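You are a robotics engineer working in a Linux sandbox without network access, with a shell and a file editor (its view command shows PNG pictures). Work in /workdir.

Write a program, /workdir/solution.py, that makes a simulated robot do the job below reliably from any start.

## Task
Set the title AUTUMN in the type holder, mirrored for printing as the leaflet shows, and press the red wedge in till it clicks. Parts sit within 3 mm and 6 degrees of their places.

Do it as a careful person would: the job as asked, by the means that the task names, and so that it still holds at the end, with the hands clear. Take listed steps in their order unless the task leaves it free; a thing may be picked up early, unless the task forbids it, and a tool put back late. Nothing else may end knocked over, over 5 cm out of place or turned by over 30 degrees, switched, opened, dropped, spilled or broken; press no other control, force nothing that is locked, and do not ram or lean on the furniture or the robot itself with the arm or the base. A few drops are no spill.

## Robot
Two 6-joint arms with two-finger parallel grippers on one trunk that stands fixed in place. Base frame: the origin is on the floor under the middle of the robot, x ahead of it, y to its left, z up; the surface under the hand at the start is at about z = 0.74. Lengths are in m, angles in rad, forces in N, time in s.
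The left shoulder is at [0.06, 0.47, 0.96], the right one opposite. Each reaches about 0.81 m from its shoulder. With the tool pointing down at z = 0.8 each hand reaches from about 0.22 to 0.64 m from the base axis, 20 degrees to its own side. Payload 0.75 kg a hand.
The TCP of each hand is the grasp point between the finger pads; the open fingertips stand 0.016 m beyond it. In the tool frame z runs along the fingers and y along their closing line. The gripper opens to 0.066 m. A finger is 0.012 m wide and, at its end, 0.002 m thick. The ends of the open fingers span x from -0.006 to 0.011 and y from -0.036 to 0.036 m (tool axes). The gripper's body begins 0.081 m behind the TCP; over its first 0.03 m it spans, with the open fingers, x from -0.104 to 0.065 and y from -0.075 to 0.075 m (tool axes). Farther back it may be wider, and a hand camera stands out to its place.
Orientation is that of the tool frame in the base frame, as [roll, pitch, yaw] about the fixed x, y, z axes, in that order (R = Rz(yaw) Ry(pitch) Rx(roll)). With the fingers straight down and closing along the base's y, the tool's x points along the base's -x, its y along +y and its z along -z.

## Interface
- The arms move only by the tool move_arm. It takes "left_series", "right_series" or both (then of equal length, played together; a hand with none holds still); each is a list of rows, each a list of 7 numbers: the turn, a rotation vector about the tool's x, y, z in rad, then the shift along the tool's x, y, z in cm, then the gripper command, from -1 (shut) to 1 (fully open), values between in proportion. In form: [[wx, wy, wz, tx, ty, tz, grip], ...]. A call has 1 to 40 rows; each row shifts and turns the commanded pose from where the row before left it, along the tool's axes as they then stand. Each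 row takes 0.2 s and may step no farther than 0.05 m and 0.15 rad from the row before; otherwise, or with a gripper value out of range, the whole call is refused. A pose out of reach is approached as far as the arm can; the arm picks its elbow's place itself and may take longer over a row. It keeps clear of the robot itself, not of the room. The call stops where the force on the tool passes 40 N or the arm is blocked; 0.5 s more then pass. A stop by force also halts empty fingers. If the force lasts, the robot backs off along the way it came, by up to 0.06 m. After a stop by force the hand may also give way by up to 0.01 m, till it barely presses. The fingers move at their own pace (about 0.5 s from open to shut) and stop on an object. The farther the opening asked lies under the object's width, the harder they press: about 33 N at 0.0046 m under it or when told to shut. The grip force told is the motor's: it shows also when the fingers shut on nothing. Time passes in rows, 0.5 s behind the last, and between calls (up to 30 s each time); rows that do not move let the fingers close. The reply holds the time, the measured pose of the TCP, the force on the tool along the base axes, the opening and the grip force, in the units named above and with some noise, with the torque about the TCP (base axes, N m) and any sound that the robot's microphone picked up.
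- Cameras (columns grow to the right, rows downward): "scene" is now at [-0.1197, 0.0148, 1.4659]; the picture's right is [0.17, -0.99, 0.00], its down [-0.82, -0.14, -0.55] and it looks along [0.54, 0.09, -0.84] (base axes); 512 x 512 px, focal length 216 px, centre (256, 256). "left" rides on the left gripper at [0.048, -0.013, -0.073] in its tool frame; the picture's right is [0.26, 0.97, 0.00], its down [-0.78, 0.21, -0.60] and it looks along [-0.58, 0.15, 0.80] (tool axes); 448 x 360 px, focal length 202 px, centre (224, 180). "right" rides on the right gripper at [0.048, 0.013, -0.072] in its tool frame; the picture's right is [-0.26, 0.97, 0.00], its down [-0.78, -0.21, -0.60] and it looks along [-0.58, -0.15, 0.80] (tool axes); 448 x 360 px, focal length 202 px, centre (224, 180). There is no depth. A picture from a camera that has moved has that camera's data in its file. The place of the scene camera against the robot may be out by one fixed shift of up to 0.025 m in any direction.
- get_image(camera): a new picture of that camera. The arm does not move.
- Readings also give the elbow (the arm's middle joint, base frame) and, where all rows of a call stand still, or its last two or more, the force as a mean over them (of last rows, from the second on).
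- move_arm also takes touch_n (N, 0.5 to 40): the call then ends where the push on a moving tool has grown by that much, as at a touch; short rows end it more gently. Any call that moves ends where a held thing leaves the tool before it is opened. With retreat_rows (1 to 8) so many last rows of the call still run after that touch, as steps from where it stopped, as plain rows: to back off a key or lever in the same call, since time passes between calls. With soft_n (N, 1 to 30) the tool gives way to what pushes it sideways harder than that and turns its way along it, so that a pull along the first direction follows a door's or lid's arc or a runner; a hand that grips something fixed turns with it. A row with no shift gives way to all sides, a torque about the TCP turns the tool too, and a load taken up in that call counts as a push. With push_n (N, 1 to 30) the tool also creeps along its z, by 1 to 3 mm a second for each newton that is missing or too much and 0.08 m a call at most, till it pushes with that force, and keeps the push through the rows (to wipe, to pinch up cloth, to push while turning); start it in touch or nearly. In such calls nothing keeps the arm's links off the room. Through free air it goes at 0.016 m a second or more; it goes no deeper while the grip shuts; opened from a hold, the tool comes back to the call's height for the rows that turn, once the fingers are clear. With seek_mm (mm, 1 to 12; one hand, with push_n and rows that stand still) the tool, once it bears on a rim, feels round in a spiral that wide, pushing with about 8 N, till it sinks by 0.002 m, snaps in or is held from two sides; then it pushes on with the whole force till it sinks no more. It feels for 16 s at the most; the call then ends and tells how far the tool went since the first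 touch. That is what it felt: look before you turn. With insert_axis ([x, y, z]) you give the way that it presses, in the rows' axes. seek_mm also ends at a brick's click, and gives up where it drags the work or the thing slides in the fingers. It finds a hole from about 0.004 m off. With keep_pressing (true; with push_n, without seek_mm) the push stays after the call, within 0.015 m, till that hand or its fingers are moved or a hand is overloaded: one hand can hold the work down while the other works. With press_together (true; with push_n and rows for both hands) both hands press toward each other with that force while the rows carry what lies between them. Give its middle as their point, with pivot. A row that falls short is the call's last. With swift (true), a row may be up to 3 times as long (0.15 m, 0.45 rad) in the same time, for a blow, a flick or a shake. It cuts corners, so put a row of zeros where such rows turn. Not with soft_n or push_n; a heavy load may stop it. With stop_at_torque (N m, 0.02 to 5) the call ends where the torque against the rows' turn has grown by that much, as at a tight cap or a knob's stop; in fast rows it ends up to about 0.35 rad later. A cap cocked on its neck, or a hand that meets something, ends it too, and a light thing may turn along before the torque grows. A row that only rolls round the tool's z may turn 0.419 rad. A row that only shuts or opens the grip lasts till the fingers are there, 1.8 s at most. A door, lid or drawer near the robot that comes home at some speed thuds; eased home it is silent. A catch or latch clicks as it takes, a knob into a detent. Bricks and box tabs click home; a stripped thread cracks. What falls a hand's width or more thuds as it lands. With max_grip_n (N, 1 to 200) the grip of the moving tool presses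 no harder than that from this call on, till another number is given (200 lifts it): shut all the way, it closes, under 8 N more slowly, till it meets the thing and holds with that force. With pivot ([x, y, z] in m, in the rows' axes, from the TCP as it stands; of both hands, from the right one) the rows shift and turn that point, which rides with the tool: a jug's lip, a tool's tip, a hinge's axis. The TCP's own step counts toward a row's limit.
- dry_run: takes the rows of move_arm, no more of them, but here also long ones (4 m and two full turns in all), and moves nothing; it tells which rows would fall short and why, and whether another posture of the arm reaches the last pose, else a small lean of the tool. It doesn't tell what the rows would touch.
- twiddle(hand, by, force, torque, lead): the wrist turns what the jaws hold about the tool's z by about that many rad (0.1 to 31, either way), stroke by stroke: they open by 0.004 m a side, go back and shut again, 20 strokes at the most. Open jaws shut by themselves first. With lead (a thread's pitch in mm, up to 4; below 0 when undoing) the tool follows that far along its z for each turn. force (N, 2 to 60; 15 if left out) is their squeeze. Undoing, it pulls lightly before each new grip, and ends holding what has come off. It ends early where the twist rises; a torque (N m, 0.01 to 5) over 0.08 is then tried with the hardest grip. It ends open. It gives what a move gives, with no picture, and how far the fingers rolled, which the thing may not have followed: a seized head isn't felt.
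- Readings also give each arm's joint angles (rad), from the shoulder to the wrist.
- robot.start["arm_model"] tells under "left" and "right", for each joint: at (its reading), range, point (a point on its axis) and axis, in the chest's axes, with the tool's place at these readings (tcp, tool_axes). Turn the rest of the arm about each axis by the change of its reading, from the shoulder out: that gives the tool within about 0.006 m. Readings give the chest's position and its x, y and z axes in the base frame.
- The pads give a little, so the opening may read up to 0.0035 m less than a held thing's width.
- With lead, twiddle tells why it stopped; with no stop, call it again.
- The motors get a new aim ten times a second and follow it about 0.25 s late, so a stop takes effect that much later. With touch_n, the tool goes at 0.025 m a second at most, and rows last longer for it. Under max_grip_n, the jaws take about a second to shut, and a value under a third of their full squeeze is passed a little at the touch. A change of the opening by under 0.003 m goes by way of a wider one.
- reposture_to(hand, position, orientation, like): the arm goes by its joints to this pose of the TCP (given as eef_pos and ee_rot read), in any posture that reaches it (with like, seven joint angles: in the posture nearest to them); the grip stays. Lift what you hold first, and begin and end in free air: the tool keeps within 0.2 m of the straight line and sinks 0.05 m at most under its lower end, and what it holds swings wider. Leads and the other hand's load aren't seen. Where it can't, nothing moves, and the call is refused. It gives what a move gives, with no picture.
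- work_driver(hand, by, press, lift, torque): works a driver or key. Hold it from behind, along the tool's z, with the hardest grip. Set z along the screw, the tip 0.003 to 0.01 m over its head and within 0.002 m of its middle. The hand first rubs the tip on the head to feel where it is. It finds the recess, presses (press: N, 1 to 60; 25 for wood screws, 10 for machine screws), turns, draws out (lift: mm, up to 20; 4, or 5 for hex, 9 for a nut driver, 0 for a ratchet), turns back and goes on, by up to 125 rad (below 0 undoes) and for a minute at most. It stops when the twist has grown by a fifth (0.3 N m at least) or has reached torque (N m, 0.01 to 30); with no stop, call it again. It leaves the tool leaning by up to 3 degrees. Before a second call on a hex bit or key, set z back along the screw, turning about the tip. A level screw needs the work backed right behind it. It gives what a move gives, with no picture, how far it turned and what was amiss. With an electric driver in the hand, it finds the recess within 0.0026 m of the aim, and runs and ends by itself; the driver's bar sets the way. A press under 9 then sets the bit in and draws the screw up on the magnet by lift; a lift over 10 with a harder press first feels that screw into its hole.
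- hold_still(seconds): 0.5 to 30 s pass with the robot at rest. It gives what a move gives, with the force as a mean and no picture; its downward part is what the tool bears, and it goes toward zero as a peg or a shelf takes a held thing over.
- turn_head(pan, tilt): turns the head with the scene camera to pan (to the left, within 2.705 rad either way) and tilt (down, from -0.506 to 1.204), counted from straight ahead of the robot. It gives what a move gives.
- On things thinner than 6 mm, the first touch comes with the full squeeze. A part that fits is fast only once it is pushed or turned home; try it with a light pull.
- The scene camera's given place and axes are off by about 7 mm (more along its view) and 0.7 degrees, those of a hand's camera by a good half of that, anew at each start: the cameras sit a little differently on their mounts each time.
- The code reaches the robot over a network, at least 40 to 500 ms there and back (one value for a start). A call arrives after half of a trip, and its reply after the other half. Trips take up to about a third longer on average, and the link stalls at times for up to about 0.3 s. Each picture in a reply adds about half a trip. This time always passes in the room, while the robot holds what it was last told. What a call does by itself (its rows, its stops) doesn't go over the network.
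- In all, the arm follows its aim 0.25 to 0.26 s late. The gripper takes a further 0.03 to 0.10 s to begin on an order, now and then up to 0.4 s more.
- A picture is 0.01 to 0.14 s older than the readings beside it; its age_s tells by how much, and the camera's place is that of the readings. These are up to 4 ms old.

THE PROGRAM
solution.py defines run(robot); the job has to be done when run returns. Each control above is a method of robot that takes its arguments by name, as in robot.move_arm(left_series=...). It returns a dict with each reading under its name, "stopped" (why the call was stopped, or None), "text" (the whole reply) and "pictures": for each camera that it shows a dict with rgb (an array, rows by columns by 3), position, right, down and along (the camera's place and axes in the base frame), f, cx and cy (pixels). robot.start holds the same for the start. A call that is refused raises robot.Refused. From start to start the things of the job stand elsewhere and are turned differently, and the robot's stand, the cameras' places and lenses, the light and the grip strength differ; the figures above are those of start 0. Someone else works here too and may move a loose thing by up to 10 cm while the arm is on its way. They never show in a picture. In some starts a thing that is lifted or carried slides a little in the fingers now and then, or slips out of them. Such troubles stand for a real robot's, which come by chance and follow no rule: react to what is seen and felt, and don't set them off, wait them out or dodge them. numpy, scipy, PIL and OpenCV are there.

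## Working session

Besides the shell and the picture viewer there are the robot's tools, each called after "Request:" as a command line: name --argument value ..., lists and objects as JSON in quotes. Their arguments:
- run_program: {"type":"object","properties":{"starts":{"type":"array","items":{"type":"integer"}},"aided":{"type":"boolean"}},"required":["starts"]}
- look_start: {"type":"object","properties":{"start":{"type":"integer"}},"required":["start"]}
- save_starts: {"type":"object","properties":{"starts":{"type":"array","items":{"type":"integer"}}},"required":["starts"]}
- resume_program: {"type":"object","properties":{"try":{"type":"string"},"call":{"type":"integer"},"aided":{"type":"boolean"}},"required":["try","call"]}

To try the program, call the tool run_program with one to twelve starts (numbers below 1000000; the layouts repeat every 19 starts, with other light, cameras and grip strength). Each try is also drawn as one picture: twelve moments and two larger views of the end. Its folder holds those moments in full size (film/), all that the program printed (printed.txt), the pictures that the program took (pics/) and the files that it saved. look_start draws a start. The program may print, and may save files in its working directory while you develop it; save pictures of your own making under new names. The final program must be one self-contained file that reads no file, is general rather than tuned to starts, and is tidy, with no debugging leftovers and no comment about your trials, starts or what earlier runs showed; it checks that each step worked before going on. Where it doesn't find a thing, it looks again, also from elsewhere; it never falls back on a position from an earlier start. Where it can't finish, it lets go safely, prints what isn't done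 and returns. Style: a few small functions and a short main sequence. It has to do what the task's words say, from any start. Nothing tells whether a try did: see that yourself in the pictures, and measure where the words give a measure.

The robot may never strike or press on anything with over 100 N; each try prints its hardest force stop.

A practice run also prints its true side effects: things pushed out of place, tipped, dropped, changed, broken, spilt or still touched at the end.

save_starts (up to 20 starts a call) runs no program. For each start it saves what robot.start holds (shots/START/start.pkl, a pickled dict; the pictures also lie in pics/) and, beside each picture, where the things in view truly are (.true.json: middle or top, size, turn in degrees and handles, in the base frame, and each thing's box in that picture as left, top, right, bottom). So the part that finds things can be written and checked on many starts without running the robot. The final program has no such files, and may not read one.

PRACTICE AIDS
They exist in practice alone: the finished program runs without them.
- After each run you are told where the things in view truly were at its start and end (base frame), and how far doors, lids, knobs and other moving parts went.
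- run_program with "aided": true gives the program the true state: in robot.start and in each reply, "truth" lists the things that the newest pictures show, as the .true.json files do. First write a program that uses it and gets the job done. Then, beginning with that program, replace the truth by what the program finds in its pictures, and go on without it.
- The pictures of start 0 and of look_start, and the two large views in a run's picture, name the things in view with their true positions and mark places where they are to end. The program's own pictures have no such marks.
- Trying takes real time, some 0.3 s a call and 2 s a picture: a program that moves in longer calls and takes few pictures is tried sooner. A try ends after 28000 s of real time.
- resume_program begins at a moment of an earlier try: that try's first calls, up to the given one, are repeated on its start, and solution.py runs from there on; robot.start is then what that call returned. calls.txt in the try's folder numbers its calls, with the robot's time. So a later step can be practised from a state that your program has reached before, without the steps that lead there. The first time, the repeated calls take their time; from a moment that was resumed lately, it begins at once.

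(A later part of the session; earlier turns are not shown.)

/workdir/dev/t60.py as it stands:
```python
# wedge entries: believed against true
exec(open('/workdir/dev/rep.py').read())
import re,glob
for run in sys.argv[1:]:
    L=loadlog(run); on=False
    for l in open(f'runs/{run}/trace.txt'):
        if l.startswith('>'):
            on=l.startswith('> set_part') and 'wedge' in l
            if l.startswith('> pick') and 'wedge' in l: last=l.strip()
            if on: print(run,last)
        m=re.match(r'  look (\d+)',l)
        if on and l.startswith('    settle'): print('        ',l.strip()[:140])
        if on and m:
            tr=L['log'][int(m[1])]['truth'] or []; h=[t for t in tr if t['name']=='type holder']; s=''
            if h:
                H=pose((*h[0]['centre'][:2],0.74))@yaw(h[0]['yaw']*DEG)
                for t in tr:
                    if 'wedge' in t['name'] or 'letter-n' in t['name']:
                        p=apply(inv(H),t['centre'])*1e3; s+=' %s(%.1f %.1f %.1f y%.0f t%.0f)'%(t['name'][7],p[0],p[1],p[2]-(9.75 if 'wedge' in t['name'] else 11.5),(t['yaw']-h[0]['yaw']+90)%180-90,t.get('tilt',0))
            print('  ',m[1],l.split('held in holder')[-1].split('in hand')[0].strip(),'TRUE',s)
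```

Request:
run_program --starts '[655802,2012,2019,2025,2028,2011]' --aided true

```text
start 655802: the program ran to its end; ended at 2100 s after 1151 calls; force stops 0; side effects: none; picture: runs/029_start655802/film.png
truly, at the start (base frame, m): type holder middle [0.539, -0.045, 0.753], turned -94.0 degrees; letter-a type block middle [0.452, 0.051, 0.752], turned -21.0 degrees; letter-u type block middle [0.447, -0.057, 0.752], turned -85.0 degrees; letter-t type block middle [0.553, -0.239, 0.752], turned 165.0 degrees; letter-u type block middle [0.513, 0.151, 0.752], turned -163.0 degrees; letter-m type block middle [0.377, -0.125, 0.752], turned -133.0 degrees; letter-n type block middle [0.36, 0.065, 0.752], turned 128.0 degrees; locking wedge middle [0.489, -0.18, 0.75], turned -127.0 degrees; letter-w type block middle [0.376, -0.067, 0.752], turned -86.0 degrees; letter-v type block middle [0.431, -0.005, 0.752], turned -95.0 degrees; door lever middle [0.656, 0.411, 1.021], turned to -0.0 degrees (shut 0.0, open 40.0); stove pillar middle [0.396, -0.381, 0.773], turned -90.0 degrees; stove pillar middle [0.396, -0.427, 0.773], turned -90.0 degrees; pillar rack middle [0.396, -0.45, 0.746], turned -90.0 degrees; stove pillar middle [0.396, -0.473, 0.773], turned -90.0 degrees; type leaflet middle [0.695, -0.079, 0.873], turned -91.0 degrees
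truly, at the end (base frame, m): type holder middle [0.539, -0.045, 0.753], turned -94.0 degrees; letter-a type block middle [0.534, -0.116, 0.766], turned -94.0 degrees; letter-u type block middle [0.536, -0.092, 0.766], turned -94.0 degrees; letter-t type block middle [0.537, -0.07, 0.766], turned -94.0 degrees; letter-u type block middle [0.539, -0.048, 0.766], turned -94.0 degrees; letter-m type block middle [0.541, -0.021, 0.766], turned -94.0 degrees; letter-n type block middle [0.543, 0.008, 0.766], turned -94.0 degrees; locking wedge middle [0.544, 0.03, 0.764], turned 86.0 degrees; stove pillar middle [0.396, -0.381, 0.773], turned -90.0 degrees; stove pillar middle [0.396, -0.427, 0.773], turned -90.0 degrees; stove pillar middle [0.396, -0.473, 0.773], turned -90.0 degrees; pillar rack middle [0.396, -0.45, 0.746], turned -90.0 degrees; seal handle middle [0.396, -0.519, 0.777], turned -90.0 degrees; tealight middle [0.536, -0.425, 0.747], turned -90.0 degrees; square seal head middle [0.411, -0.6, 0.75], turned -78.0 degrees; letter-w type block middle [0.374, -0.067, 0.752], turned -87.0 degrees
truly, parts that move: door lever turns from 0 (shut) to 40 (open) degrees: -0 at the start, -0 to -0 on the way, -0 at the end
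Setback: the wedge doesn't go between the rails.
Setback: the wedge isn't where it was.
Setback: the wedge doesn't go between the rails.
Setback: the wedge doesn't go between the rails.
Setback: the wedge doesn't go between the rails.
Setback: no hand reaches the place of the wedge.
Setback: the wedge doesn't go between the rails.
!! call 1142 ['heard: snap']
AUTUMN is set and the wedge has clicked in.
latched True row AUTUMNw done: calls 1151 looks 272 real 2602s

start 2012: the program ran to its end; ended at 677 s after 352 calls; force stops 0; side effects: none; picture: runs/029_start2012/film.png
truly, at the start (base frame, m): type holder middle [0.539, -0.045, 0.753], turned -94.0 degrees; letter-a type block middle [0.452, 0.051, 0.752], turned -21.0 degrees; letter-u type block middle [0.447, -0.057, 0.752], turned -85.0 degrees; letter-t type block middle [0.553, -0.239, 0.752], turned 165.0 degrees; letter-u type block middle [0.513, 0.151, 0.752], turned -163.0 degrees; letter-m type block middle [0.377, -0.125, 0.752], turned -133.0 degrees; letter-n type block middle [0.36, 0.065, 0.752], turned 128.0 degrees; locking wedge middle [0.489, -0.18, 0.75], turned -127.0 degrees; letter-w type block middle [0.376, -0.067, 0.752], turned -86.0 degrees; letter-v type block middle [0.431, -0.005, 0.752], turned -95.0 degrees; stove pillar middle [0.396, -0.381, 0.773], turned -90.0 degrees; stove pillar middle [0.396, -0.427, 0.773], turned -90.0 degrees; type leaflet middle [0.695, -0.079, 0.873], turned -91.0 degrees; door lever middle [0.656, 0.411, 1.021], turned to -0.0 degrees (shut 0.0, open 40.0); pillar rack middle [0.396, -0.45, 0.746], turned -90.0 degrees; stove pillar middle [0.396, -0.473, 0.773], turned -90.0 degrees
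truly, at the end (base frame, m): type holder middle [0.539, -0.045, 0.753], turned -94.0 degrees; letter-a type block middle [0.535, -0.116, 0.766], turned -94.0 degrees; letter-u type block middle [0.536, -0.092, 0.766], turned -94.0 degrees; letter-t type block middle [0.537, -0.07, 0.766], turned -94.0 degrees; letter-u type block middle [0.539, -0.048, 0.766], turned -94.0 degrees; letter-m type block middle [0.541, -0.021, 0.766], turned -94.0 degrees; letter-n type block middle [0.543, 0.008, 0.766], turned -94.0 degrees; locking wedge middle [0.544, 0.03, 0.764], turned 86.0 degrees; stove pillar middle [0.396, -0.381, 0.773], turned -90.0 degrees; stove pillar middle [0.396, -0.427, 0.773], turned -90.0 degrees; stove pillar middle [0.396, -0.473, 0.773], turned -90.0 degrees; pillar rack middle [0.396, -0.45, 0.746], turned -90.0 degrees; seal handle middle [0.396, -0.519, 0.777], turned -90.0 degrees; tealight middle [0.536, -0.425, 0.747], turned -90.0 degrees; letter-w type block middle [0.376, -0.067, 0.752], turned -86.0 degrees; sealing set board middle [0.516, -0.575, 0.747], turned -90.0 degrees
truly, parts that move: door lever turns from 0 (shut) to 40 (open) degrees: -0 at the start, -0 to -0 on the way, -0 at the end
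!! call 343 ['heard: snap']
AUTUMN is set and the wedge has clicked in.
latched True row AUTUMNw done: calls 352 looks 77 real 644s

start 2019: the program ran to its end; ended at 843 s after 376 calls; force stops 0; side effects: none; picture: runs/029_start2019/film.png
truly, at the start (base frame, m): type holder middle [0.523, 0.05, 0.753], turned -91.0 degrees; letter-a type block middle [0.428, 0.189, 0.752], turned -151.0 degrees; letter-u type block middle [0.489, -0.244, 0.752], turned -170.0 degrees; letter-t type block middle [0.493, -0.092, 0.752], turned 85.0 degrees; letter-u type block middle [0.378, 0.127, 0.752], turned 122.0 degrees; letter-m type block middle [0.461, -0.145, 0.752], turned 72.0 degrees; letter-n type block middle [0.359, 0.05, 0.752], turned 85.0 degrees; locking wedge middle [0.547, -0.09, 0.75], turned -103.0 degrees; letter-w type block middle [0.376, -0.017, 0.752], turned -86.0 degrees; letter-v type block middle [0.431, 0.045, 0.752], turned -95.0 degrees; stove pillar middle [0.396, -0.331, 0.773], turned -90.0 degrees; stove pillar middle [0.396, -0.377, 0.773], turned -90.0 degrees; stove pillar middle [0.396, -0.423, 0.773], turned -90.0 degrees; pillar rack middle [0.396, -0.4, 0.746], turned -90.0 degrees; seal handle middle [0.396, -0.469, 0.777], turned -90.0 degrees; tealight middle [0.536, -0.375, 0.747], turned -90.0 degrees
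truly, at the end (base frame, m): type holder middle [0.523, 0.05, 0.753], turned -91.0 degrees; letter-a type block middle [0.522, -0.02, 0.766], turned -91.0 degrees; letter-u type block middle [0.523, 0.047, 0.766], turned -91.0 degrees; letter-t type block middle [0.523, 0.025, 0.766], turned -91.0 degrees; letter-u type block middle [0.522, 0.004, 0.766], turned -91.0 degrees; letter-m type block middle [0.523, 0.075, 0.766], turned -91.0 degrees; letter-n type block middle [0.524, 0.104, 0.766], turned -91.0 degrees; locking wedge middle [0.524, 0.126, 0.764], turned 89.0 degrees; stove pillar middle [0.396, -0.331, 0.773], turned -90.0 degrees; stove pillar middle [0.396, -0.377, 0.773], turned -90.0 degrees; stove pillar middle [0.396, -0.423, 0.773], turned -90.0 degrees; seal handle middle [0.396, -0.469, 0.777], turned -90.0 degrees; pillar rack middle [0.396, -0.4, 0.746], turned -90.0 degrees; tealight middle [0.536, -0.375, 0.747], turned -90.0 degrees; sealing set board middle [0.516, -0.525, 0.747], turned -90.0 degrees; melting spoon middle [0.376, -0.664, 0.748], turned -90.0 degrees
truly, parts that move: door lever turns from 0 (shut) to 40 (open) degrees: -0 at the start, -0 to -0 on the way, -0 at the end
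Setback: the wedge isn't where it was.
!! call 368 ['heard: snap']
AUTUMN is set and the wedge has clicked in.
latched True row AUTUMNw done: calls 376 looks 89 real 800s

start 2025: the program ran to its end; ended at 1137 s after 522 calls; force stops 0; side effects: none; picture: runs/029_start2025/film.png
truly, at the start (base frame, m): type holder middle [0.519, 0.04, 0.753], turned -81.0 degrees; letter-a type block middle [0.407, 0.096, 0.752], turned -2.0 degrees; letter-u type block middle [0.419, -0.094, 0.752], turned 70.0 degrees; letter-t type block middle [0.375, -0.154, 0.752], turned -62.0 degrees; letter-u type block middle [0.506, -0.099, 0.752], turned -162.0 degrees; letter-m type block middle [0.368, -0.218, 0.752], turned -142.0 degrees; letter-n type block middle [0.429, 0.146, 0.752], turned 32.0 degrees; locking wedge middle [0.354, -0.105, 0.75], turned 95.0 degrees; letter-w type block middle [0.376, -0.017, 0.752], turned -86.0 degrees; letter-v type block middle [0.431, 0.045, 0.752], turned -95.0 degrees; stove pillar middle [0.396, -0.331, 0.773], turned -90.0 degrees; stove pillar middle [0.396, -0.377, 0.773], turned -90.0 degrees; pillar rack middle [0.396, -0.4, 0.746], turned -90.0 degrees; stove pillar middle [0.396, -0.423, 0.773], turned -90.0 degrees; type leaflet middle [0.691, 0.024, 0.873], turned -92.0 degrees; tealight middle [0.536, -0.375, 0.747], turned -90.0 degrees
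truly, at the end (base frame, m): type holder middle [0.52, 0.04, 0.753], turned -81.0 degrees; letter-a type block middle [0.531, -0.03, 0.766], turned -81.0 degrees; letter-u type block middle [0.527, -0.006, 0.766], turned -81.0 degrees; letter-t type block middle [0.524, 0.016, 0.766], turned -81.0 degrees; letter-u type block middle [0.52, 0.038, 0.766], turned -81.0 degrees; letter-m type block middle [0.516, 0.064, 0.766], turned -81.0 degrees; letter-n type block middle [0.511, 0.093, 0.766], turned -81.0 degrees; locking wedge middle [0.508, 0.115, 0.764], turned -82.0 degrees; stove pillar middle [0.396, -0.377, 0.773], turned -90.0 degrees; stove pillar middle [0.396, -0.331, 0.773], turned -90.0 degrees; stove pillar middle [0.396, -0.423, 0.773], turned -90.0 degrees; seal handle middle [0.396, -0.469, 0.777], turned -90.0 degrees; pillar rack middle [0.396, -0.4, 0.746], turned -90.0 degrees; tealight middle [0.536, -0.375, 0.747], turned -90.0 degrees; sealing set board middle [0.516, -0.525, 0.747], turned -90.0 degrees; melting spoon middle [0.376, -0.664, 0.748], turned -90.0 degrees
truly, parts that move: door lever turns from 0 (shut) to 40 (open) degrees: -0 at the start, -0 to -0 on the way, -0 at the end
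!! call 497 ['heard: snap']
!! call 498 ['heard: pop']
!! call 512 ['heard: snap']
AUTUMN is set and the wedge has clicked in.
latched True row AUTUMNw done: calls 522 looks 104 real 1098s

start 2028: the program ran to its end; ended at 641 s after 305 calls; force stops 0; side effects: none; picture: runs/029_start2028/film.png
truly, at the start (base frame, m): type holder middle [0.518, 0.031, 0.753], turned 74.0 degrees; letter-a type block middle [0.408, 0.177, 0.752], turned 81.0 degrees; letter-u type block middle [0.505, -0.167, 0.752], turned 156.0 degrees; letter-t type block middle [0.348, -0.089, 0.752], turned 6.0 degrees; letter-u type block middle [0.398, -0.093, 0.752], turned -95.0 degrees; letter-m type block middle [0.405, -0.178, 0.752], turned -157.0 degrees; letter-n type block middle [0.352, 0.143, 0.752], turned 113.0 degrees; locking wedge middle [0.452, -0.194, 0.75], turned -9.0 degrees; stove pillar middle [0.396, -0.331, 0.773], turned -90.0 degrees; stove pillar middle [0.396, -0.377, 0.773], turned -90.0 degrees; letter-w type block middle [0.376, -0.017, 0.752], turned -86.0 degrees; stove pillar middle [0.396, -0.423, 0.773], turned -90.0 degrees; pillar rack middle [0.396, -0.4, 0.746], turned -90.0 degrees; letter-v type block middle [0.431, 0.045, 0.752], turned -95.0 degrees; tealight middle [0.536, -0.375, 0.747], turned -90.0 degrees; seal handle middle [0.396, -0.469, 0.777], turned -90.0 degrees
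truly, at the end (base frame, m): type holder middle [0.518, 0.031, 0.753], turned 75.0 degrees; letter-a type block middle [0.537, 0.099, 0.766], turned 74.0 degrees; letter-u type block middle [0.518, 0.033, 0.766], turned 74.0 degrees; letter-t type block middle [0.524, 0.054, 0.766], turned 74.0 degrees; letter-u type block middle [0.53, 0.076, 0.766], turned 74.0 degrees; letter-m type block middle [0.511, 0.007, 0.766], turned 74.0 degrees; letter-n type block middle [0.503, -0.021, 0.766], turned 75.0 degrees; locking wedge middle [0.497, -0.042, 0.764], turned -106.0 degrees; stove pillar middle [0.396, -0.377, 0.773], turned -90.0 degrees; stove pillar middle [0.396, -0.331, 0.773], turned -90.0 degrees; stove pillar middle [0.396, -0.423, 0.773], turned -90.0 degrees; seal handle middle [0.396, -0.469, 0.777], turned -90.0 degrees; pillar rack middle [0.396, -0.4, 0.746], turned -90.0 degrees; tealight middle [0.536, -0.375, 0.747], turned -90.0 degrees; sealing set board middle [0.516, -0.525, 0.747], turned -90.0 degrees; melting spoon middle [0.376, -0.664, 0.748], turned -90.0 degrees
truly, parts that move: door lever turns from 0 (shut) to 40 (open) degrees: -0 at the start, -0 to -0 on the way, -0 at the end
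!! call 299 ['heard: snap']
AUTUMN is set and the wedge has clicked in.
latched True row AUTUMNw done: calls 305 looks 68 real 615s

start 2011: the program ran to its end; ended at 657 s after 338 calls; force stops 0; side effects: none; picture: runs/029_start2011/film.png
truly, at the start (base frame, m): type holder middle [0.507, 0.046, 0.753], turned -82.0 degrees; letter-a type block middle [0.509, -0.112, 0.752], turned -8.0 degrees; letter-u type block middle [0.546, -0.202, 0.752], turned -31.0 degrees; letter-t type block middle [0.399, 0.177, 0.752], turned 147.0 degrees; letter-u type block middle [0.411, -0.082, 0.752], turned -78.0 degrees; letter-m type block middle [0.436, -0.218, 0.752], turned 48.0 degrees; letter-n type block middle [0.53, 0.197, 0.752], turned -7.0 degrees; locking wedge middle [0.352, 0.058, 0.75], turned 64.0 degrees; stove pillar middle [0.396, -0.331, 0.773], turned -90.0 degrees; stove pillar middle [0.396, -0.377, 0.773], turned -90.0 degrees; letter-w type block middle [0.376, -0.017, 0.752], turned -86.0 degrees; stove pillar middle [0.396, -0.423, 0.773], turned -90.0 degrees; pillar rack middle [0.396, -0.4, 0.746], turned -90.0 degrees; seal handle middle [0.396, -0.469, 0.777], turned -90.0 degrees; tealight middle [0.536, -0.375, 0.747], turned -90.0 degrees; letter-v type block middle [0.431, 0.045, 0.752], turned -95.0 degrees
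truly, at the end (base frame, m): type holder middle [0.507, 0.046, 0.753], turned -82.0 degrees; letter-a type block middle [0.518, -0.024, 0.766], turned -82.0 degrees; letter-u type block middle [0.508, 0.043, 0.766], turned -82.0 degrees; letter-t type block middle [0.511, 0.022, 0.766], turned -82.0 degrees; letter-u type block middle [0.514, 0.0, 0.766], turned -82.0 degrees; letter-m type block middle [0.505, 0.07, 0.766], turned -82.0 degrees; letter-n type block middle [0.501, 0.099, 0.766], turned -82.0 degrees; locking wedge middle [0.497, 0.121, 0.764], turned -82.0 degrees; stove pillar middle [0.396, -0.377, 0.773], turned -90.0 degrees; stove pillar middle [0.396, -0.331, 0.773], turned -90.0 degrees; stove pillar middle [0.396, -0.423, 0.773], turned -90.0 degrees; seal handle middle [0.396, -0.469, 0.777], turned -90.0 degrees; pillar rack middle [0.396, -0.4, 0.746], turned -90.0 degrees; tealight middle [0.536, -0.375, 0.747], turned -90.0 degrees; sealing set board middle [0.516, -0.525, 0.747], turned -90.0 degrees; melting spoon middle [0.376, -0.664, 0.748], turned -90.0 degrees
!! call 330 ['heard: snap']
AUTUMN is set and the wedge has clicked in.
latched True row AUTUMNw done: calls 338 looks 75 real 624s
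```

```bash
cd /workdir; python dev/t60.py 029_start655802 2>&1 | head -130 | cut -c1-200
```

```text
029_start655802 > pick call 301  wedge left lean 40 open 46
029_start655802 > pick call 301  wedge left lean 40 open 46
         settle 5  from [-0.8 -0.3 9.7 -1.4 1.4 -1.3] to [-0.5 0.1 -0.3 -0.4 -0.0 -0.8] F [-8.7  4.9  1. ]
   75 [-76.8 0.3 41.5 -0.9 -1.6 -1.1] TRUE  n(-54.1 -0.8 14.5 y0 t0)  (-76.2 0.7 40.3 y-1 t2)
         settle 3  from [-0.4 -0.7 14.4 -1.2 -1.4 -1.1] to [-0.5 -0.5 -0.7 -0.3 1.1 -0.0] F [-4.   3.4  2.1]
   76 [-77.3 0.7 26.3 -0.1 1.0 0.1] TRUE  n(-54.1 -0.8 14.5 y1 t0)  (-76.2 0.7 25.3 y0 t2)
         settle 0  from [-0.6 0.2 1.1 -0.3 1.1 0.1] to [-0.6 0.2 1.1 -0.3 1.1 0.1] F [-4.   3.4  2.1]
         settle 3 FAIL from [0.2 1.8 6.9 0.2 0.9 0.1] to [0.8 1.3 4.7 -1.0 0.3 0.9] F [-12.    8.4  11.9]
   77 [-76.9 -0.0 24.2 -1.3 0.9 0.9] TRUE  n(-54.1 -0.8 14.5 y1 t0)  (-76.2 -0.3 23.3 y1 t0)
         settle 2  from [0.1 -1.5 -2.9 -1.8 1.1 1.1] to [0.2 -0.4 -1.4 -0.4 1.1 -0.3] F [-1.2  0.  -3.7]
   78 [-76.8 1.3 25.8 -0.2 1.1 -0.3] TRUE  n(-54.1 -0.8 14.5 y1 t0)  (-75.2 0.8 24.3 y0 t2)
         settle 0  from [0.4 0.3 0.6 -0.3 1.1 -0.3] to [0.4 0.3 0.6 -0.3 1.1 -0.3] F [-1.2  0.  -3.7]
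         settle 3 FAIL from [1.3 2.0 6.4 0.1 0.9 -0.3] to [2.4 2.6 4.4 0.2 0.3 -0.2] F [-4.5  2.7 10.3]
   79 [-75.9 1.8 23.9 -0.0 0.6 -0.2] TRUE  n(-53.1 -0.7 14.5 y1 t0)  (-75.3 1.8 22.3 y0 t2)
         settle 2  from [0.9 0.6 -3.0 0.1 0.7 -0.5] to [0.0 -0.1 -1.6 -0.3 0.9 -0.2] F [15.5 -8.5 -5.5]
   80 [-76.6 1.5 25.4 -0.0 0.8 -0.1] TRUE  n(-53.1 0.3 14.5 y0 t0)  (-75.3 1.8 24.3 y0 t2)
         settle 0  from [0.1 0.2 0.1 -0.2 0.9 -0.1] to [0.1 0.2 0.1 -0.2 0.9 -0.1] F [15.5 -8.5 -5.5]
         settle 3 FAIL from [1.0 1.8 6.0 0.3 0.7 -0.1] to [0.5 1.3 4.1 -0.2 0.2 0.2] F [-10.9   7.6  14.8]
   81 [-77.1 1.0 23.9 -0.5 0.8 0.3] TRUE  n(-53.1 0.3 14.5 y0 t0)  (-76.2 0.7 22.3 y0 t1)
         settle 6  from [1.9 1.3 -0.0 -0.6 0.8 0.1] to [0.2 -0.0 0.6 -0.1 1.0 -0.1] F [14.6 -8.2 -6.5]
   82 [-77.5 1.5 27.9 0.2 0.3 -0.3] TRUE  n(-53.1 0.3 14.5 y1 t0)  (-76.3 1.7 26.3 y0 t2)
         settle 3  from [0.5 0.9 2.6 0.1 0.4 -0.3] to [0.6 0.2 0.2 0.1 -0.1 0.4] F [14.8 -8.  -4.4]
         settle 3 FAIL from [1.4 1.8 6.0 0.6 -0.4 0.4] to [0.9 2.2 4.7 0.4 -0.8 0.7] F [-11.1   7.   11.9]
   83 [-78.3 0.8 24.4 0.2 -0.8 0.8] TRUE  n(-53.1 0.3 14.5 y1 t0)  (-77.2 0.6 22.3 y1 t2)
         settle 1  from [-1.3 0.2 -2.5 -0.1 -0.7 0.7] to [0.1 0.2 -0.1 0.2 -0.9 0.1] F [ 1.1  0.2 -0.7]
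   84 [-77.0 0.7 27.1 0.6 -1.0 0.2] TRUE  n(-53.1 0.3 14.5 y1 t0)  (-76.2 0.7 25.3 y0 t3)
         settle 1  from [0.3 0.7 1.9 0.4 -0.9 0.2] to [-0.2 -0.2 1.1 0.2 -0.8 0.2] F [ 8.1 -4.6 -1.7]
         settle 3 FAIL from [0.6 1.4 6.9 0.6 -1.0 0.2] to [0.5 1.1 5.8 0.1 -1.8 0.7] F [-3.4  3.2 13.2]
   85 [-77.8 -0.3 25.7 -0.1 -0.9 0.7] TRUE  n(-53.1 0.3 14.5 y1 t0)  (-77.2 -0.4 23.3 y1 t3)
         settle 1  from [-1.6 -2.8 -1.2 -0.4 -0.8 0.7] to [-1.1 0.3 -0.6 0.8 -1.1 0.5] F [ 9.6 -4.4 -3. ]
   86 [-76.8 2.6 26.4 1.1 -1.4 0.5] TRUE  n(-53.1 0.3 14.5 y1 t0)  (-75.4 2.7 23.3 y1 t4)
         settle 6 FAIL from [-0.7 0.9 1.2 1.0 -1.4 0.5] to [-0.0 -0.4 0.1 1.0 -0.9 0.3] F [-3.7  3.   0.6]
         settle 3 FAIL from [0.8 1.2 5.9 1.5 -1.1 0.3] to [1.1 2.1 5.1 1.5 -1.4 0.3] F [-1.7  2.7 11.1]
   87 [-76.0 2.0 24.8 1.2 -1.3 0.2] TRUE  n(-53.1 0.3 14.5 y0 t0)  (-74.3 1.8 22.3 y0 t4)
         settle 1  from [1.1 1.6 -2.2 0.8 -1.3 0.1] to [0.7 -0.6 0.5 -0.1 -0.7 -0.1] F [-0.8  0.1 -1.8]
   88 [-76.9 -0.3 27.5 0.2 -1.0 -0.2] TRUE  n(-53.1 0.3 14.5 y0 t0)  (-76.2 -0.3 25.3 y0 t3)
         settle 6 FAIL from [0.6 0.2 2.2 0.1 -0.9 -0.2] to [-0.5 0.8 -0.1 -0.1 -1.0 -0.0] F [-1.6  0.   2.5]
         settle 3 FAIL from [0.3 2.4 5.7 0.4 -1.3 -0.0] to [-0.3 2.7 5.6 0.4 -2.0 -0.2] F [-4.6  4.5 12.3]
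   89 [-78.7 0.6 24.8 0.1 -1.8 -0.3] TRUE  n(-53.1 0.3 14.5 y0 t0)  (-77.2 0.6 22.3 y0 t3)
029_start655802 > pick call 465  wedge left lean -40 open 46
029_start655802 > pick call 465  wedge left lean -40 open 46
         settle 1  from [-3.4 2.7 7.2 0.3 0.3 -0.4] to [0.4 -0.9 -2.0 0.1 0.3 -0.1] F [ 3.5 -1.8  2.4]
   122 [-76.3 -1.0 39.8 -0.1 0.1 -0.3] TRUE  n(-53.1 0.3 14.5 y0 t0)  (-75.1 -1.2 39.3 y0 t1)
         settle 6  from [0.2 -2.0 12.6 -0.4 0.3 -0.3] to [-0.3 -0.1 -1.6 0.0 -0.2 0.1] F [-10.7   7.    2.7]
   123 [-76.8 1.2 25.4 0.2 -0.3 0.2] TRUE  n(-53.1 0.3 15.5 y0 t4)  (-76.2 0.7 25.3 y0 t0)
         settle 6 FAIL from [-0.1 0.7 0.2 0.1 -0.2 0.2] to [0.3 0.5 1.7 0.4 0.8 -0.0] F [ 5.1 -2.1  8.2]
         settle 1 FAIL from [1.1 2.0 7.5 0.9 0.5 -0.0] to [-0.5 2.3 6.9 0.7 0.9 0.1] F [-11.4   7.6  13. ]
   124 [-78.5 1.4 26.3 0.3 0.9 -0.2] TRUE  n(-55.1 0.2 17.5 y0 t12)  (-77.2 0.6 26.3 y0 t2)
         settle 2  from [-3.4 0.7 -1.4 0.2 1.8 -0.4] to [-0.5 0.4 0.6 -0.3 0.6 0.0] F [-13.    7.7   2.2]
   125 [-77.9 1.3 27.3 -0.2 0.4 -0.0] TRUE  n(-54.1 0.2 15.5 y-1 t4)  (-75.2 0.8 27.3 y0 t1)
         settle 5  from [-0.6 1.2 2.1 -0.3 0.5 -0.1] to [-0.7 0.1 -0.2 -0.6 -0.3 0.1] F [-9.2  7.2  4.9]
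         settle 3 FAIL from [0.1 1.7 5.6 -0.2 -0.5 0.1] to [1.4 3.5 5.1 -0.2 -1.7 0.2] F [-8.9  7.9 14.9]
   126 [-76.8 2.2 24.6 -0.5 -1.7 0.3] TRUE  n(-52.2 0.4 15.5 y0 t8)  (-75.2 0.8 24.3 y0 t1)
         settle 6 FAIL from [-0.1 1.9 -2.5 -1.1 -1.9 0.4] to [0.7 -0.8 0.2 -0.1 -0.3 -0.5] F [ 1.6 -0.2 -1.3]
   127 [-75.0 -0.8 28.1 0.5 -0.7 -0.7] TRUE  n(-53.1 -0.7 14.5 y0 t0)  (-74.1 -1.2 27.3 y-1 t0)
         settle 6 FAIL from [1.7 -0.5 2.9 0.4 -0.6 -0.7] to [-1.2 0.2 0.6 0.6 0.4 0.4] F [-12.9  10.2   5.7]
         settle 3 FAIL from [-0.3 1.8 6.4 1.0 0.2 0.4] to [0.5 3.0 5.6 0.2 -0.6 0.8] F [-7.8  9.2 13.6]
   128 [-77.3 0.8 25.3 -0.1 -1.2 0.7] TRUE  n(-52.2 0.4 14.5 y0 t0)  (-76.2 0.7 24.3 y1 t1)
         settle 3  from [1.4 0.8 0.3 0.0 -1.0 0.5] to [-0.3 -0.3 -0.8 -0.0 -0.1 0.0] F [-4.6  3.1  1.1]
   129 [-78.5 0.4 26.1 0.3 -0.5 0.1] TRUE  n(-53.1 0.3 14.5 y1 t0)  (-77.2 0.6 25.3 y0 t1)
         settle 0  from [-0.5 -0.1 0.9 0.1 -0.5 0.1] to [-0.5 -0.1 0.9 0.1 -0.5 0.1] F [-4.6  3.1  1.1]
         settle 2 FAIL from [0.4 1.5 6.7 0.6 -0.7 0.1] to [0.9 1.4 5.7 0.0 -1.3 0.3] F [-12.5   9.8  12.4]
   130 [-78.2 0.6 25.2 -0.4 -1.2 0.3] TRUE  n(-53.1 0.3 14.5 y0 t0)  (-76.2 0.7 24.3 y0 t1)
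         settle 1  from [-1.0 -1.1 -1.6 -0.7 -1.1 0.2] to [-0.6 -0.4 -1.1 -0.1 -1.1 -0.4] F [-3.   3.1 -0.5]
   131 [-78.0 1.2 25.7 0.1 -1.1 -0.3] TRUE  n(-53.1 0.3 14.5 y0 t0)  (-76.3 1.7 24.3 y-1 t1)
         settle 0  from [-0.8 0.2 0.5 -0.0 -1.1 -0.3] to [-0.8 0.2 0.5 -0.0 -1.1 -0.3] F [-3.   3.1 -0.5]
         settle 3 FAIL from [0.1 1.8 6.3 0.4 -1.3 -0.3] to [1.4 3.1 6.1 0.1 -2.0 -0.6] F [-6.1  7.5 13.8]
   132 [-76.7 2.6 25.5 -0.4 -2.3 -0.7] TRUE  n(-52.2 0.4 14.5 y0 t0)  (-75.4 2.7 25.3 y-1 t0)
         settle 4  from [0.8 4.2 3.9 -0.2 -2.3 -1.1] to [0.2 0.0 0.8 -1.2 -0.1 -0.3] F [-4.5  4.4  3.7]
   133 [-76.0 0.7 26.4 -1.2 0.3 0.0] TRUE  n(-53.1 0.3 14.5 y0 t3)  (-73.2 0.9 27.3 y0 t2)
         settle 6 FAIL from [-0.0 1.4 1.2 -1.3 0.4 0.0] to [-1.1 -0.1 0.2 -1.3 -0.1 -0.3] F [-4.9  4.7  3.2]
         settle 3 FAIL from [-0.2 1.5 6.0 -0.8 -0.3 -0.4] to [-0.2 1.6 4.9 -1.4 -0.6 0.4] F [ 0.8  1.7 12.4]
   134 [-77.2 -0.1 24.6 -1.7 -0.2 0.3] TRUE  n(-53.1 -0.7 14.5 y2 t4)  (-75.2 -0.2 25.3 y0 t2)
         settle 4  from [-0.2 -1.7 -2.0 -2.1 -0.2 0.7] to [0.6 -0.2 -0.3 -0.7 0.5 -0.4] F [-9.8  7.4  0.6]
   135 [-76.5 2.3 26.5 -0.5 0.3 -0.7] TRUE  n(-53.1 0.3 14.5 y0 t0)  (-73.3 1.9 27.3 y-1 t1)
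         settle 2  from [1.0 0.7 1.3 -0.6 0.4 -0.7] to [0.5 0.1 0.9 -0.9 0.6 -0.3] F [-9.1  5.9  2.6]
         settle 2 FAIL from [1.3 1.7 6.7 -0.4 0.3 -0.3] to [1.8 2.0 6.1 -0.5 0.0 -0.2] F [-11.5   9.2  12.4]
   136 [-76.7 1.5 25.8 -0.8 -0.1 -0.1] TRUE  n(-53.1 0.3 14.5 y1 t1)  (-74.2 0.8 26.3 y0 t1)
029_start655802 > pick call 610  wedge left lean 40 open 46
029_start655802 > pick call 610  wedge left lean 40 open 46
         settle 2  from [-3.7 1.5 8.3 -0.3 1.5 -0.8] to [-0.0 -0.5 -1.6 -0.4 -0.2 -0.4] F [-7.2  3.8  0.8]
   155 [-76.6 -0.0 40.7 -0.6 -1.3 -0.6] TRUE  n(-54.1 0.2 14.5 y0 t0)  (-76.2 -0.3 39.3 y0 t1)
         settle 6 FAIL from [-0.1 -1.0 13.5 -0.9 -1.1 -0.6] to [-0.8 -1.0 -1.4 -1.3 -0.6 -0.6] F [ 4.3 -2.6  1. ]
   156 [-77.6 0.1 25.7 -1.1 -0.1 -0.7] TRUE  n(-54.1 0.2 14.5 y0 t0)  (-76.2 -0.3 24.3 y0 t1)
         settle 6 FAIL from [-0.9 -0.4 0.4 -1.2 -0.1 -0.7] to [0.0 0.1 -0.7 -1.2 -1.0 -0.4] F [-3.3  1.6  0.6]
         settle 3 FAIL from [0.9 1.7 5.1 -0.7 -1.3 -0.4] to [1.2 1.8 4.9 -1.0 -1.9 -0.3] F [ 3.6  0.  10.3]
   157 [-76.7 0.5 24.1 -1.5 -1.6 -0.3] TRUE  n(-54.1 0.2 14.5 y0 t0)  (-75.2 0.8 22.3 y0 t2)
         settle 4  from [0.8 -0.3 -3.2 -1.4 -1.3 -0.7] to [0.2 0.2 1.6 -1.1 -1.1 -0.5] F [10.3 -6.9 -4.7]
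   158 [-76.7 1.3 29.0 -0.8 -1.3 -0.6] TRUE  n(-54.1 0.2 14.5 y0 t0)  (-75.2 0.8 27.3 y0 t2)
         settle 6  from [0.6 1.2 3.7 -1.0 -1.2 -0.6] to [-0.4 -0.2 -0.2 -0.9 -1.4 -0.2] F [10.1 -6.6 -6.4]
         settle 3 FAIL from [0.5 1.5 5.6 -0.4 -1.6 -0.2] to [0.2 1.0 4.7 -1.2 -1.9 0.3] F [ 4.2 -2.4  6.5]
   159 [-78.1 -0.4 24.2 -1.4 -1.3 0.3] TRUE  n(-54.1 0.2 14.5 y0 t0)  (-77.2 -0.4 22.3 y1 t2)
         settle 1  from [-1.2 -0.1 -2.8 -1.8 -1.2 0.7] to [-0.2 -0.3 -0.7 -0.3 0.0 -0.2] F [-1.7  0.4 -4. ]
   160 [-76.6 -0.0 26.5 -0.1 -0.4 -0.2] TRUE  n(-53.1 0.3 14.5 y1 t0)  (-75.2 -0.2 25.3 y0 t2)
         settle 4  from [0.1 0.2 1.3 -0.3 -0.4 -0.2] to [0.3 0.2 -0.5 -0.0 0.1 0.3] F [ 4.1 -1.8 -2.5]
         settle 3 FAIL from [1.2 1.8 5.3 0.4 -0.1 0.3] to [1.2 2.4 5.0 0.1 -0.6 1.1] F [-7.9  4.8 10.2]
   161 [-76.4 0.4 24.5 -0.5 -0.6 1.0] TRUE  n(-53.1 0.3 14.5 y1 t0)  (-75.2 -0.2 23.3 y1 t2)
         settle 4  from [1.5 -0.9 -2.4 -0.7 -0.5 0.9] to [0.5 0.2 1.0 -0.1 0.4 0.2] F [-3.9  1.8  1.2]
   162 [-77.4 1.4 27.9 -0.1 -0.0 0.2] TRUE  n(-53.1 0.3 14.5 y1 t0)  (-76.2 0.7 26.3 y1 t2)
         settle 5  from [0.6 0.8 2.6 -0.2 0.1 0.2] to [-0.5 0.4 -0.8 -0.2 0.3 -0.2] F [ 1.8 -2.   0.8]
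         settle 3 FAIL from [0.3 2.0 5.0 0.3 0.1 -0.2] to [0.3 2.3 4.3 -0.3 -0.4 -0.2] F [-0.5  1.   8.9]
   163 [-78.7 1.3 23.7 -0.5 -0.1 -0.1] TRUE  n(-53.1 0.3 14.5 y1 t0)  (-77.2 0.6 22.3 y0 t2)
         settle 5  from [-2.4 -1.0 -2.9 -1.2 0.2 0.1] to [-0.0 -0.6 1.8 -0.7 0.2 -0.4] F [-4.3  2.5  0. ]
   164 [-76.9 1.5 28.9 -0.4 -0.1 -0.4] TRUE  n(-53.1 0.3 14.5 y1 t0)  (-75.2 0.8 27.3 y0 t1)
         settle 5  from [0.3 0.5 3.6 -0.6 0.0 -0.4] to [-0.7 -0.2 0.0 -0.6 0.4 -0.2] F [-8.4  4.1 -0.5]
         settle 3 FAIL from [0.1 1.4 5.8 -0.1 0.2 -0.2] to [-0.1 1.7 4.3 -0.0 0.1 -0.2] F [-8.9  4.6  7.4]
   165 [-78.3 1.2 23.6 -0.5 0.0 -0.2] TRUE  n(-53.1 0.3 14.5 y1 t0)  (-77.2 0.6 22.3 y0 t1)
         settle 2  from [-2.3 2.4 -3.1 -0.6 0.2 -0.1] to [0.7 0.4 1.0 -0.8 -1.0 -0.2] F [12.9 -7.5 -6.1]
   166 [-75.3 0.4 28.3 -0.7 -0.9 -0.4] TRUE  n(-53.1 0.3 14.5 y0 t0)  (-74.2 -0.2 26.3 y0 t2)
         settle 1  from [0.8 1.1 3.0 -0.8 -0.8 -0.4] to [-0.3 -0.3 -0.7 -0.7 -0.8 -0.0] F [14.9 -9.7 -6.8]
         settle 3 FAIL from [0.6 1.4 5.1 -0.2 -1.1 -0.0] to [0.4 1.8 4.8 -0.4 -1.2 0.3] F [-0.9  1.5  6.1]
   167 [-76.0 -0.6 24.3 -0.9 -1.1 0.2] TRUE  n(-53.1 0.3 14.5 y0 t0)  (-75.1 -1.2 23.3 y1 t2)
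         settle 2  from [1.3 -2.6 -2.7 -1.4 -0.9 0.4] to [-0.0 -0.4 0.3 -0.2 -0.3 -0.2] F [ 4.7 -3.4 -4.5]
   168 [-77.7 1.9 27.4 0.0 -0.5 -0.2] TRUE  n(-53.1 0.3 14.5 y0 t0)  (-76.3 1.7 26.3 y0 t2)
         settle 5  from [-0.2 0.3 2.2 -0.1 -0.4 -0.2] to [0.6 0.2 -0.3 0.7 -1.2 0.3] F [11.  -5.7 -6. ]
         settle 3 FAIL from [1.4 1.9 5.5 1.2 -1.4 0.3] to [1.4 1.2 4.2 0.8 -1.5 0.5] F [-4.   3.   6.8]
   169 [-77.1 1.2 23.8 0.6 -1.2 0.5] TRUE  n(-53.1 0.3 14.5 y0 t0)  (-75.2 0.8 22.3 y1 t3)
029_start655802 > pick call 758  wedge left lean -40 open 46
029_start655802 > pick call 758  wedge left lean -40 open 46
         settle 1  from [3.4 -1.5 5.7 -0.3 -0.8 -0.5] to [-0.8 -0.9 -1.7 -0.3 0.5 0.1] F [-8.2  4.7  1.9]
   187 [-77.7 -0.6 40.3 -0.3 0.2 -0.1] TRUE  n(-53.1 0.3 14.5 y0 t0)  (-76.1 -1.3 39.3 y0 t1)
         settle 1  from [-1.2 -1.7 13.1 -0.6 0.4 -0.1] to [-0.3 0.1 -0.1 0.1 -0.2 0.4] F [-1.3  1.1  3.2]
   188 [-77.1 1.3 27.0 0.5 -0.5 0.5] TRUE  n(-53.1 0.3 14.5 y0 t0)  (-76.2 0.7 26.3 y0 t1)
         settle 2  from [-0.4 0.8 1.7 0.4 -0.4 0.5] to [-0.3 0.1 -1.1 0.2 -0.7 0.2] F [-3.7  2.4  3.3]
         settle 3 FAIL from [0.6 1.7 4.8 0.6 -1.0 0.2] to [0.3 1.9 3.7 -0.2 -1.3 0.2] F [-1.9  2.7  9.2]
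   189 [-77.6 0.7 22.9 -0.5 -0.7 0.1] TRUE  n(-53.1 0.3 14.5 y0 t3)  (-76.2 -0.3 22.3 y0 t0)
         settle 1  from [-1.2 -0.3 -4.3 -1.1 -0.5 0.1] to [-1.0 -0.5 -0.6 -1.1 -0.8 -0.2] F [-2.6  1.6 -0.3]
   190 [-78.1 0.3 26.6 -0.8 -1.0 -0.2] TRUE  n(-53.1 0.3 14.5 y0 t0)  (-76.2 -0.3 26.3 y0 t1)
         settle 6 FAIL from [-0.9 0.2 1.4 -1.0 -1.0 -0.2] to [2.3 -0.9 2.6 -0.5 -0.9 -0.3] F [-2.8  1.4 -2.4]
         settle 3 FAIL from [3.1 0.7 8.5 -0.1 -1.1 -0.3] to [3.1 2.6 5.4 0.0 -1.7 -0.2] F [-11.    8.5  17.3]
```

```bash
cd /workdir && python dev/t60.py 029_start2012 029_start2019 029_start2025 029_start2028 029_start2011 2>&1 | cut -c1-200 | head -150
```

```text
029_start2012 > pick call 297  wedge left lean 40 open 46
029_start2012 > pick call 297  wedge left lean 40 open 46
         settle 1  from [0.2 6.3 16.4 0.7 2.6 0.8] to [-0.1 -0.2 -0.4 0.1 0.3 0.6] F [ 1.6 -0.5  2.2]
   69 [-76.7 0.0 41.1 0.2 -1.9 0.6] TRUE  n(-55.1 0.2 14.5 y1 t0)  (-76.2 -0.3 40.3 y1 t3)
         settle 4  from [-0.2 -1.0 13.9 -0.1 -1.7 0.6] to [-0.1 -0.3 1.1 0.2 -2.1 0.1] F [-9.5  4.8  1.7]
   70 [-76.6 0.9 28.4 0.3 -2.3 0.1] TRUE  n(-55.1 0.2 14.5 y1 t0)  (-76.2 0.7 28.3 y0 t3)
         settle 6 FAIL from [0.2 0.4 3.1 0.1 -2.2 0.1] to [-0.3 0.6 0.8 -0.1 -0.6 -0.0] F [-5.8  3.1  1.9]
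         settle 2  from [0.5 2.1 6.7 0.3 -0.8 -0.0] to [-0.7 0.3 0.7 -0.1 -0.6 -0.2] F [-7.9  5.4  3.5]
   71 [-78.7 -0.7 20.0 -0.5 -0.6 -0.1] TRUE  n(-53.1 0.3 14.5 y0 t0)  (-77.1 -1.4 19.3 y0 t1)
         settle 1  from [-2.5 -0.7 3.0 -0.5 -0.6 -0.1] to [-0.4 0.5 -1.1 0.1 -0.3 -0.0] F [ 3.9 -1.2  1.9]
029_start2019 > pick call 297  wedge left lean 0 open 46
029_start2019 > pick call 297  wedge left lean 0 open 46
         settle 1  from [0.3 0.5 10.9 -0.2 1.4 0.3] to [0.7 -1.8 -1.7 -0.6 0.3 0.5] F [ 0.5 -0.4  2.2]
   77 [-76.2 -1.8 40.1 -1.0 1.1 0.6] TRUE  n(-55.0 0.0 14.5 y0 t0)  (-76.0 -2.3 39.3 y1 t1)
         settle 6 FAIL from [0.1 -2.9 12.8 -1.3 1.3 0.6] to [1.5 -0.2 0.9 -1.1 1.0 -0.0] F [-4.6  2.7  1.2]
   78 [-74.9 0.8 28.1 -1.0 0.4 0.1] TRUE  n(-54.0 0.1 14.5 y0 t0)  (-74.0 0.7 27.3 y0 t1)
         settle 6 FAIL from [1.7 0.3 2.7 -1.2 0.5 0.1] to [-0.3 0.6 -0.1 -1.5 1.2 -0.0] F [-8.6  6.5  1.2]
         settle 3 FAIL from [0.8 2.3 6.0 -1.0 0.8 -0.0] to [2.1 4.2 4.5 -0.8 0.6 0.0] F [-10.1   8.3  12.2]
   79 [-75.0 3.1 23.6 -1.1 0.4 0.0] TRUE  n(-54.0 0.1 14.5 y0 t0)  (-75.1 2.7 23.3 y0 t1)
         settle 2  from [1.6 2.7 -3.1 -1.3 0.8 -0.0] to [-0.6 -0.3 0.6 -1.4 1.0 -0.1] F [14.6 -9.6 -3.7]
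   80 [-77.9 0.4 27.9 -1.2 1.7 -0.2] TRUE  n(-54.0 0.1 14.5 y0 t0)  (-77.0 0.7 27.3 y0 t1)
         settle 6 FAIL from [-0.8 0.3 2.6 -1.4 1.8 -0.2] to [-0.2 -0.5 -0.3 -1.2 1.4 -0.1] F [10.  -6.4 -4.3]
         settle 3 FAIL from [1.0 1.2 5.7 -0.7 1.0 -0.1] to [0.6 3.6 4.2 -0.2 1.0 0.2] F [-9.5  7.5 10.9]
   81 [-77.7 2.0 23.6 -0.6 0.8 0.1] TRUE  n(-54.0 0.1 14.5 y0 t0)  (-77.0 1.7 22.3 y0 t0)
         settle 2  from [-1.0 2.4 -3.1 -0.7 1.0 -0.0] to [0.5 -0.4 -0.3 -1.1 0.5 -0.3] F [10.3 -8.  -4.8]
   82 [-75.6 0.1 27.1 -0.8 -0.3 -0.2] TRUE  n(-54.0 0.1 14.5 y0 t0)  (-75.0 -0.3 26.3 y0 t1)
         settle 3  from [1.0 0.3 1.8 -0.9 -0.2 -0.2] to [-0.4 0.2 0.6 -0.7 -0.0 0.1] F [12.3 -9.3 -3.5]
         settle 3  from [0.8 1.9 6.6 -0.2 -0.4 0.1] to [0.2 1.5 0.1 -0.6 -0.3 0.2] F [-7.8  5.8  4.6]
   83 [-77.2 -0.8 19.1 -1.0 -0.6 0.3] TRUE  n(-54.0 0.1 14.5 y0 t0)  (-77.0 -1.3 18.3 y0 t1)
         settle 1  from [-1.0 -0.8 2.1 -1.0 -0.6 0.3] to [0.2 -0.8 -0.8 -0.4 -0.0 -0.1] F [-6.1  6.   3.5]
029_start2025 > pick call 295  wedge left lean 20 open 46
029_start2025 > pick call 295  wedge left lean 20 open 46
         settle 1  from [0.4 -0.8 12.6 -0.5 -1.0 0.0] to [0.2 -0.8 -0.9 -0.0 -0.2 -0.0] F [-0.7  1.   1.6]
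   66 [-76.8 -0.9 41.0 -0.4 -0.1 -0.1] TRUE  n(-53.8 -0.6 14.5 y0 t0)  (-76.1 -1.1 42.3 y0 t1)
         settle 4  from [-0.7 -1.9 13.8 -0.7 0.2 -0.1] to [0.3 -0.1 -0.9 -0.4 0.4 0.0] F [-6.8  4.   1.9]
   67 [-75.7 0.8 26.5 -0.5 0.1 -0.0] TRUE  n(-53.8 -0.6 14.5 y0 t0)  (-74.8 0.7 27.3 y0 t1)
         settle 6 FAIL from [0.9 0.3 1.2 -0.7 0.2 -0.0] to [2.2 0.5 -0.3 -0.8 0.2 -0.2] F [ 3.  -0.8  1.7]
         settle 3 FAIL from [3.6 2.1 5.8 -0.3 -0.2 -0.2] to [3.5 1.5 1.8 -0.7 -0.1 -0.1] F [-8.8  5.3  7.6]
   68 [-74.5 0.2 21.1 -1.4 0.3 -0.1] TRUE  n(-53.8 -0.6 14.5 y0 t0)  (-73.8 0.6 22.3 y0 t1)
         settle 1 FAIL from [1.7 0.2 4.1 -1.4 0.3 -0.1] to [2.5 1.4 3.9 -0.9 0.2 -0.4] F [-2.5  1.8 13. ]
029_start2025 > pick call 442  wedge left lean 0 open 46
029_start2025 > pick call 442  wedge left lean 0 open 46
         settle 1  from [-0.8 -2.3 10.5 -0.7 0.7 0.1] to [1.6 1.3 1.6 0.3 0.0 -0.0] F [ 1.3 -1.3  2.8]
   92 [-75.5 1.1 43.8 0.1 0.3 0.1] TRUE  n(-53.8 -0.6 14.5 y-1 t0)  (-74.8 0.7 44.3 y0 t0)
         settle 4 FAIL from [0.6 0.2 16.5 -0.2 0.6 0.1] to [-1.2 -0.6 -1.7 -0.5 0.9 -0.1] F [-8.9  6.8 -0.5]
   93 [-76.3 0.5 25.9 -0.4 -0.6 0.0] TRUE  n(-53.8 -0.6 14.5 y-1 t0)  (-76.0 -0.1 26.3 y0 t0)
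         settle 0  from [0.2 -0.0 0.6 -0.6 -0.5 0.0] to [0.2 -0.0 0.6 -0.6 -0.5 0.0] F [-8.9  6.8 -0.5]
         settle 3 FAIL from [1.8 1.4 6.6 -0.2 -0.9 0.0] to [2.0 2.8 2.8 -0.1 -0.7 0.5] F [-5.9  5.3  7.3]
   94 [-76.1 1.8 22.3 -0.5 -0.2 0.6] TRUE  n(-53.8 -0.6 14.5 y-1 t0)  (-75.8 0.9 22.3 y0 t1)
         settle 2  from [-0.1 1.0 -4.9 -0.7 0.2 0.5] to [-0.2 -0.3 -1.1 -0.8 -0.1 0.1] F [10.5 -7.2 -4. ]
   95 [-75.7 0.4 26.3 -0.6 -3.1 0.1] TRUE  n(-53.8 -0.6 14.5 y-1 t0)  (-76.0 -0.1 26.3 y0 t0)
         settle 3  from [1.2 0.3 1.0 -0.8 -3.0 0.2] to [-0.2 -0.4 1.0 0.6 -1.1 -0.0] F [-8.8  7.   1.4]
         settle 2  from [1.3 1.0 7.0 1.0 -1.6 -0.0] to [1.6 0.4 0.8 0.8 -1.3 -0.3] F [ 0.4 -1.1  2. ]
   96 [-77.1 -0.8 20.0 0.4 -1.4 -0.1] TRUE  n(-53.8 -0.6 14.5 y-1 t0)  (-77.1 -1.0 20.3 y0 t3)
         settle 1  from [-0.9 -0.8 3.0 0.4 -1.4 -0.1] to [0.3 0.5 0.1 0.4 -1.3 -0.1] F [-8.9  7.7  2.6]
029_start2028 > pick call 257  wedge right lean 10 open 46
029_start2028 > pick call 257  wedge right lean 10 open 46
         settle 1  from [1.4 -2.1 14.5 -0.2 0.8 -0.2] to [0.1 0.2 -1.8 -0.1 0.5 -0.0] F [0.9 1.7 2.3]
   61 [-76.6 0.2 40.6 0.1 -0.1 0.0] TRUE  n(-54.1 1.0 14.5 y0 t0)  (-76.2 2.4 40.3 y-1 t1)
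         settle 3  from [-0.7 0.9 13.3 0.3 0.2 0.0] to [-0.3 0.3 -0.7 0.5 0.8 0.2] F [-11.3 -10.5   2.2]
   62 [-76.1 -0.5 26.7 0.3 0.9 0.0] TRUE  n(-54.1 1.0 14.5 y0 t0)  (-75.9 1.4 26.3 y-1 t0)
         settle 1  from [0.4 -0.2 1.4 0.4 1.1 0.0] to [0.5 -0.3 -0.2 0.2 0.9 -0.1] F [3.5 4.2 2. ]
         settle 2  from [2.1 -1.4 5.9 -0.1 0.4 -0.1] to [0.5 -0.6 -0.6 0.1 1.1 0.0] F [-3.7 -2.8 -1.7]
   63 [-76.7 0.4 18.8 0.4 -0.7 0.1] TRUE  n(-54.1 1.0 14.5 y0 t0)  (-77.2 2.1 18.3 y-1 t1)
         settle 2  from [-0.5 0.4 1.8 0.4 -0.7 0.1] to [0.3 -0.6 -0.6 -0.1 -1.1 0.0] F [10.8  8.5 -0.8]
029_start2011 > pick call 299  wedge left lean 0 open 46
029_start2011 > pick call 299  wedge left lean 0 open 46
         settle 1  from [2.2 0.5 12.8 0.2 -0.8 -0.0] to [-0.6 -0.4 -1.8 -0.0 -0.1 0.4] F [-5.1  4.6  1.6]
   68 [-77.5 -0.5 40.0 0.0 -0.1 0.3] TRUE  n(-53.3 1.4 14.5 y0 t0)  (-76.8 -0.3 40.3 y1 t1)
         settle 1  from [-1.4 -1.4 12.7 -0.3 0.2 0.3] to [0.0 -0.4 1.5 -0.3 0.1 -0.2] F [-1.6  0.3  3. ]
   69 [-75.7 0.7 28.6 0.0 -0.3 -0.0] TRUE  n(-53.3 1.4 14.5 y0 t0)  (-75.7 0.5 29.3 y0 t0)
         settle 1  from [0.8 0.2 3.3 -0.1 -0.2 -0.0] to [0.6 -0.1 -0.1 -0.1 -0.2 -0.1] F [-3.2  3.3  2.2]
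         settle 1  from [2.2 1.4 6.0 0.3 -0.6 -0.1] to [1.0 1.4 1.0 0.3 -0.3 -0.2] F [ 1.6 -0.4  2.7]
   70 [-77.1 0.4 20.3 0.1 0.2 -0.2] TRUE  n(-53.3 1.4 14.5 y0 t0)  (-76.7 0.7 20.3 y0 t1)
         settle 1  from [-0.9 0.4 3.3 0.1 0.2 -0.2] to [-0.5 -0.5 -1.0 -0.1 0.2 -0.1] F [-7.3  4.9  3. ]
```

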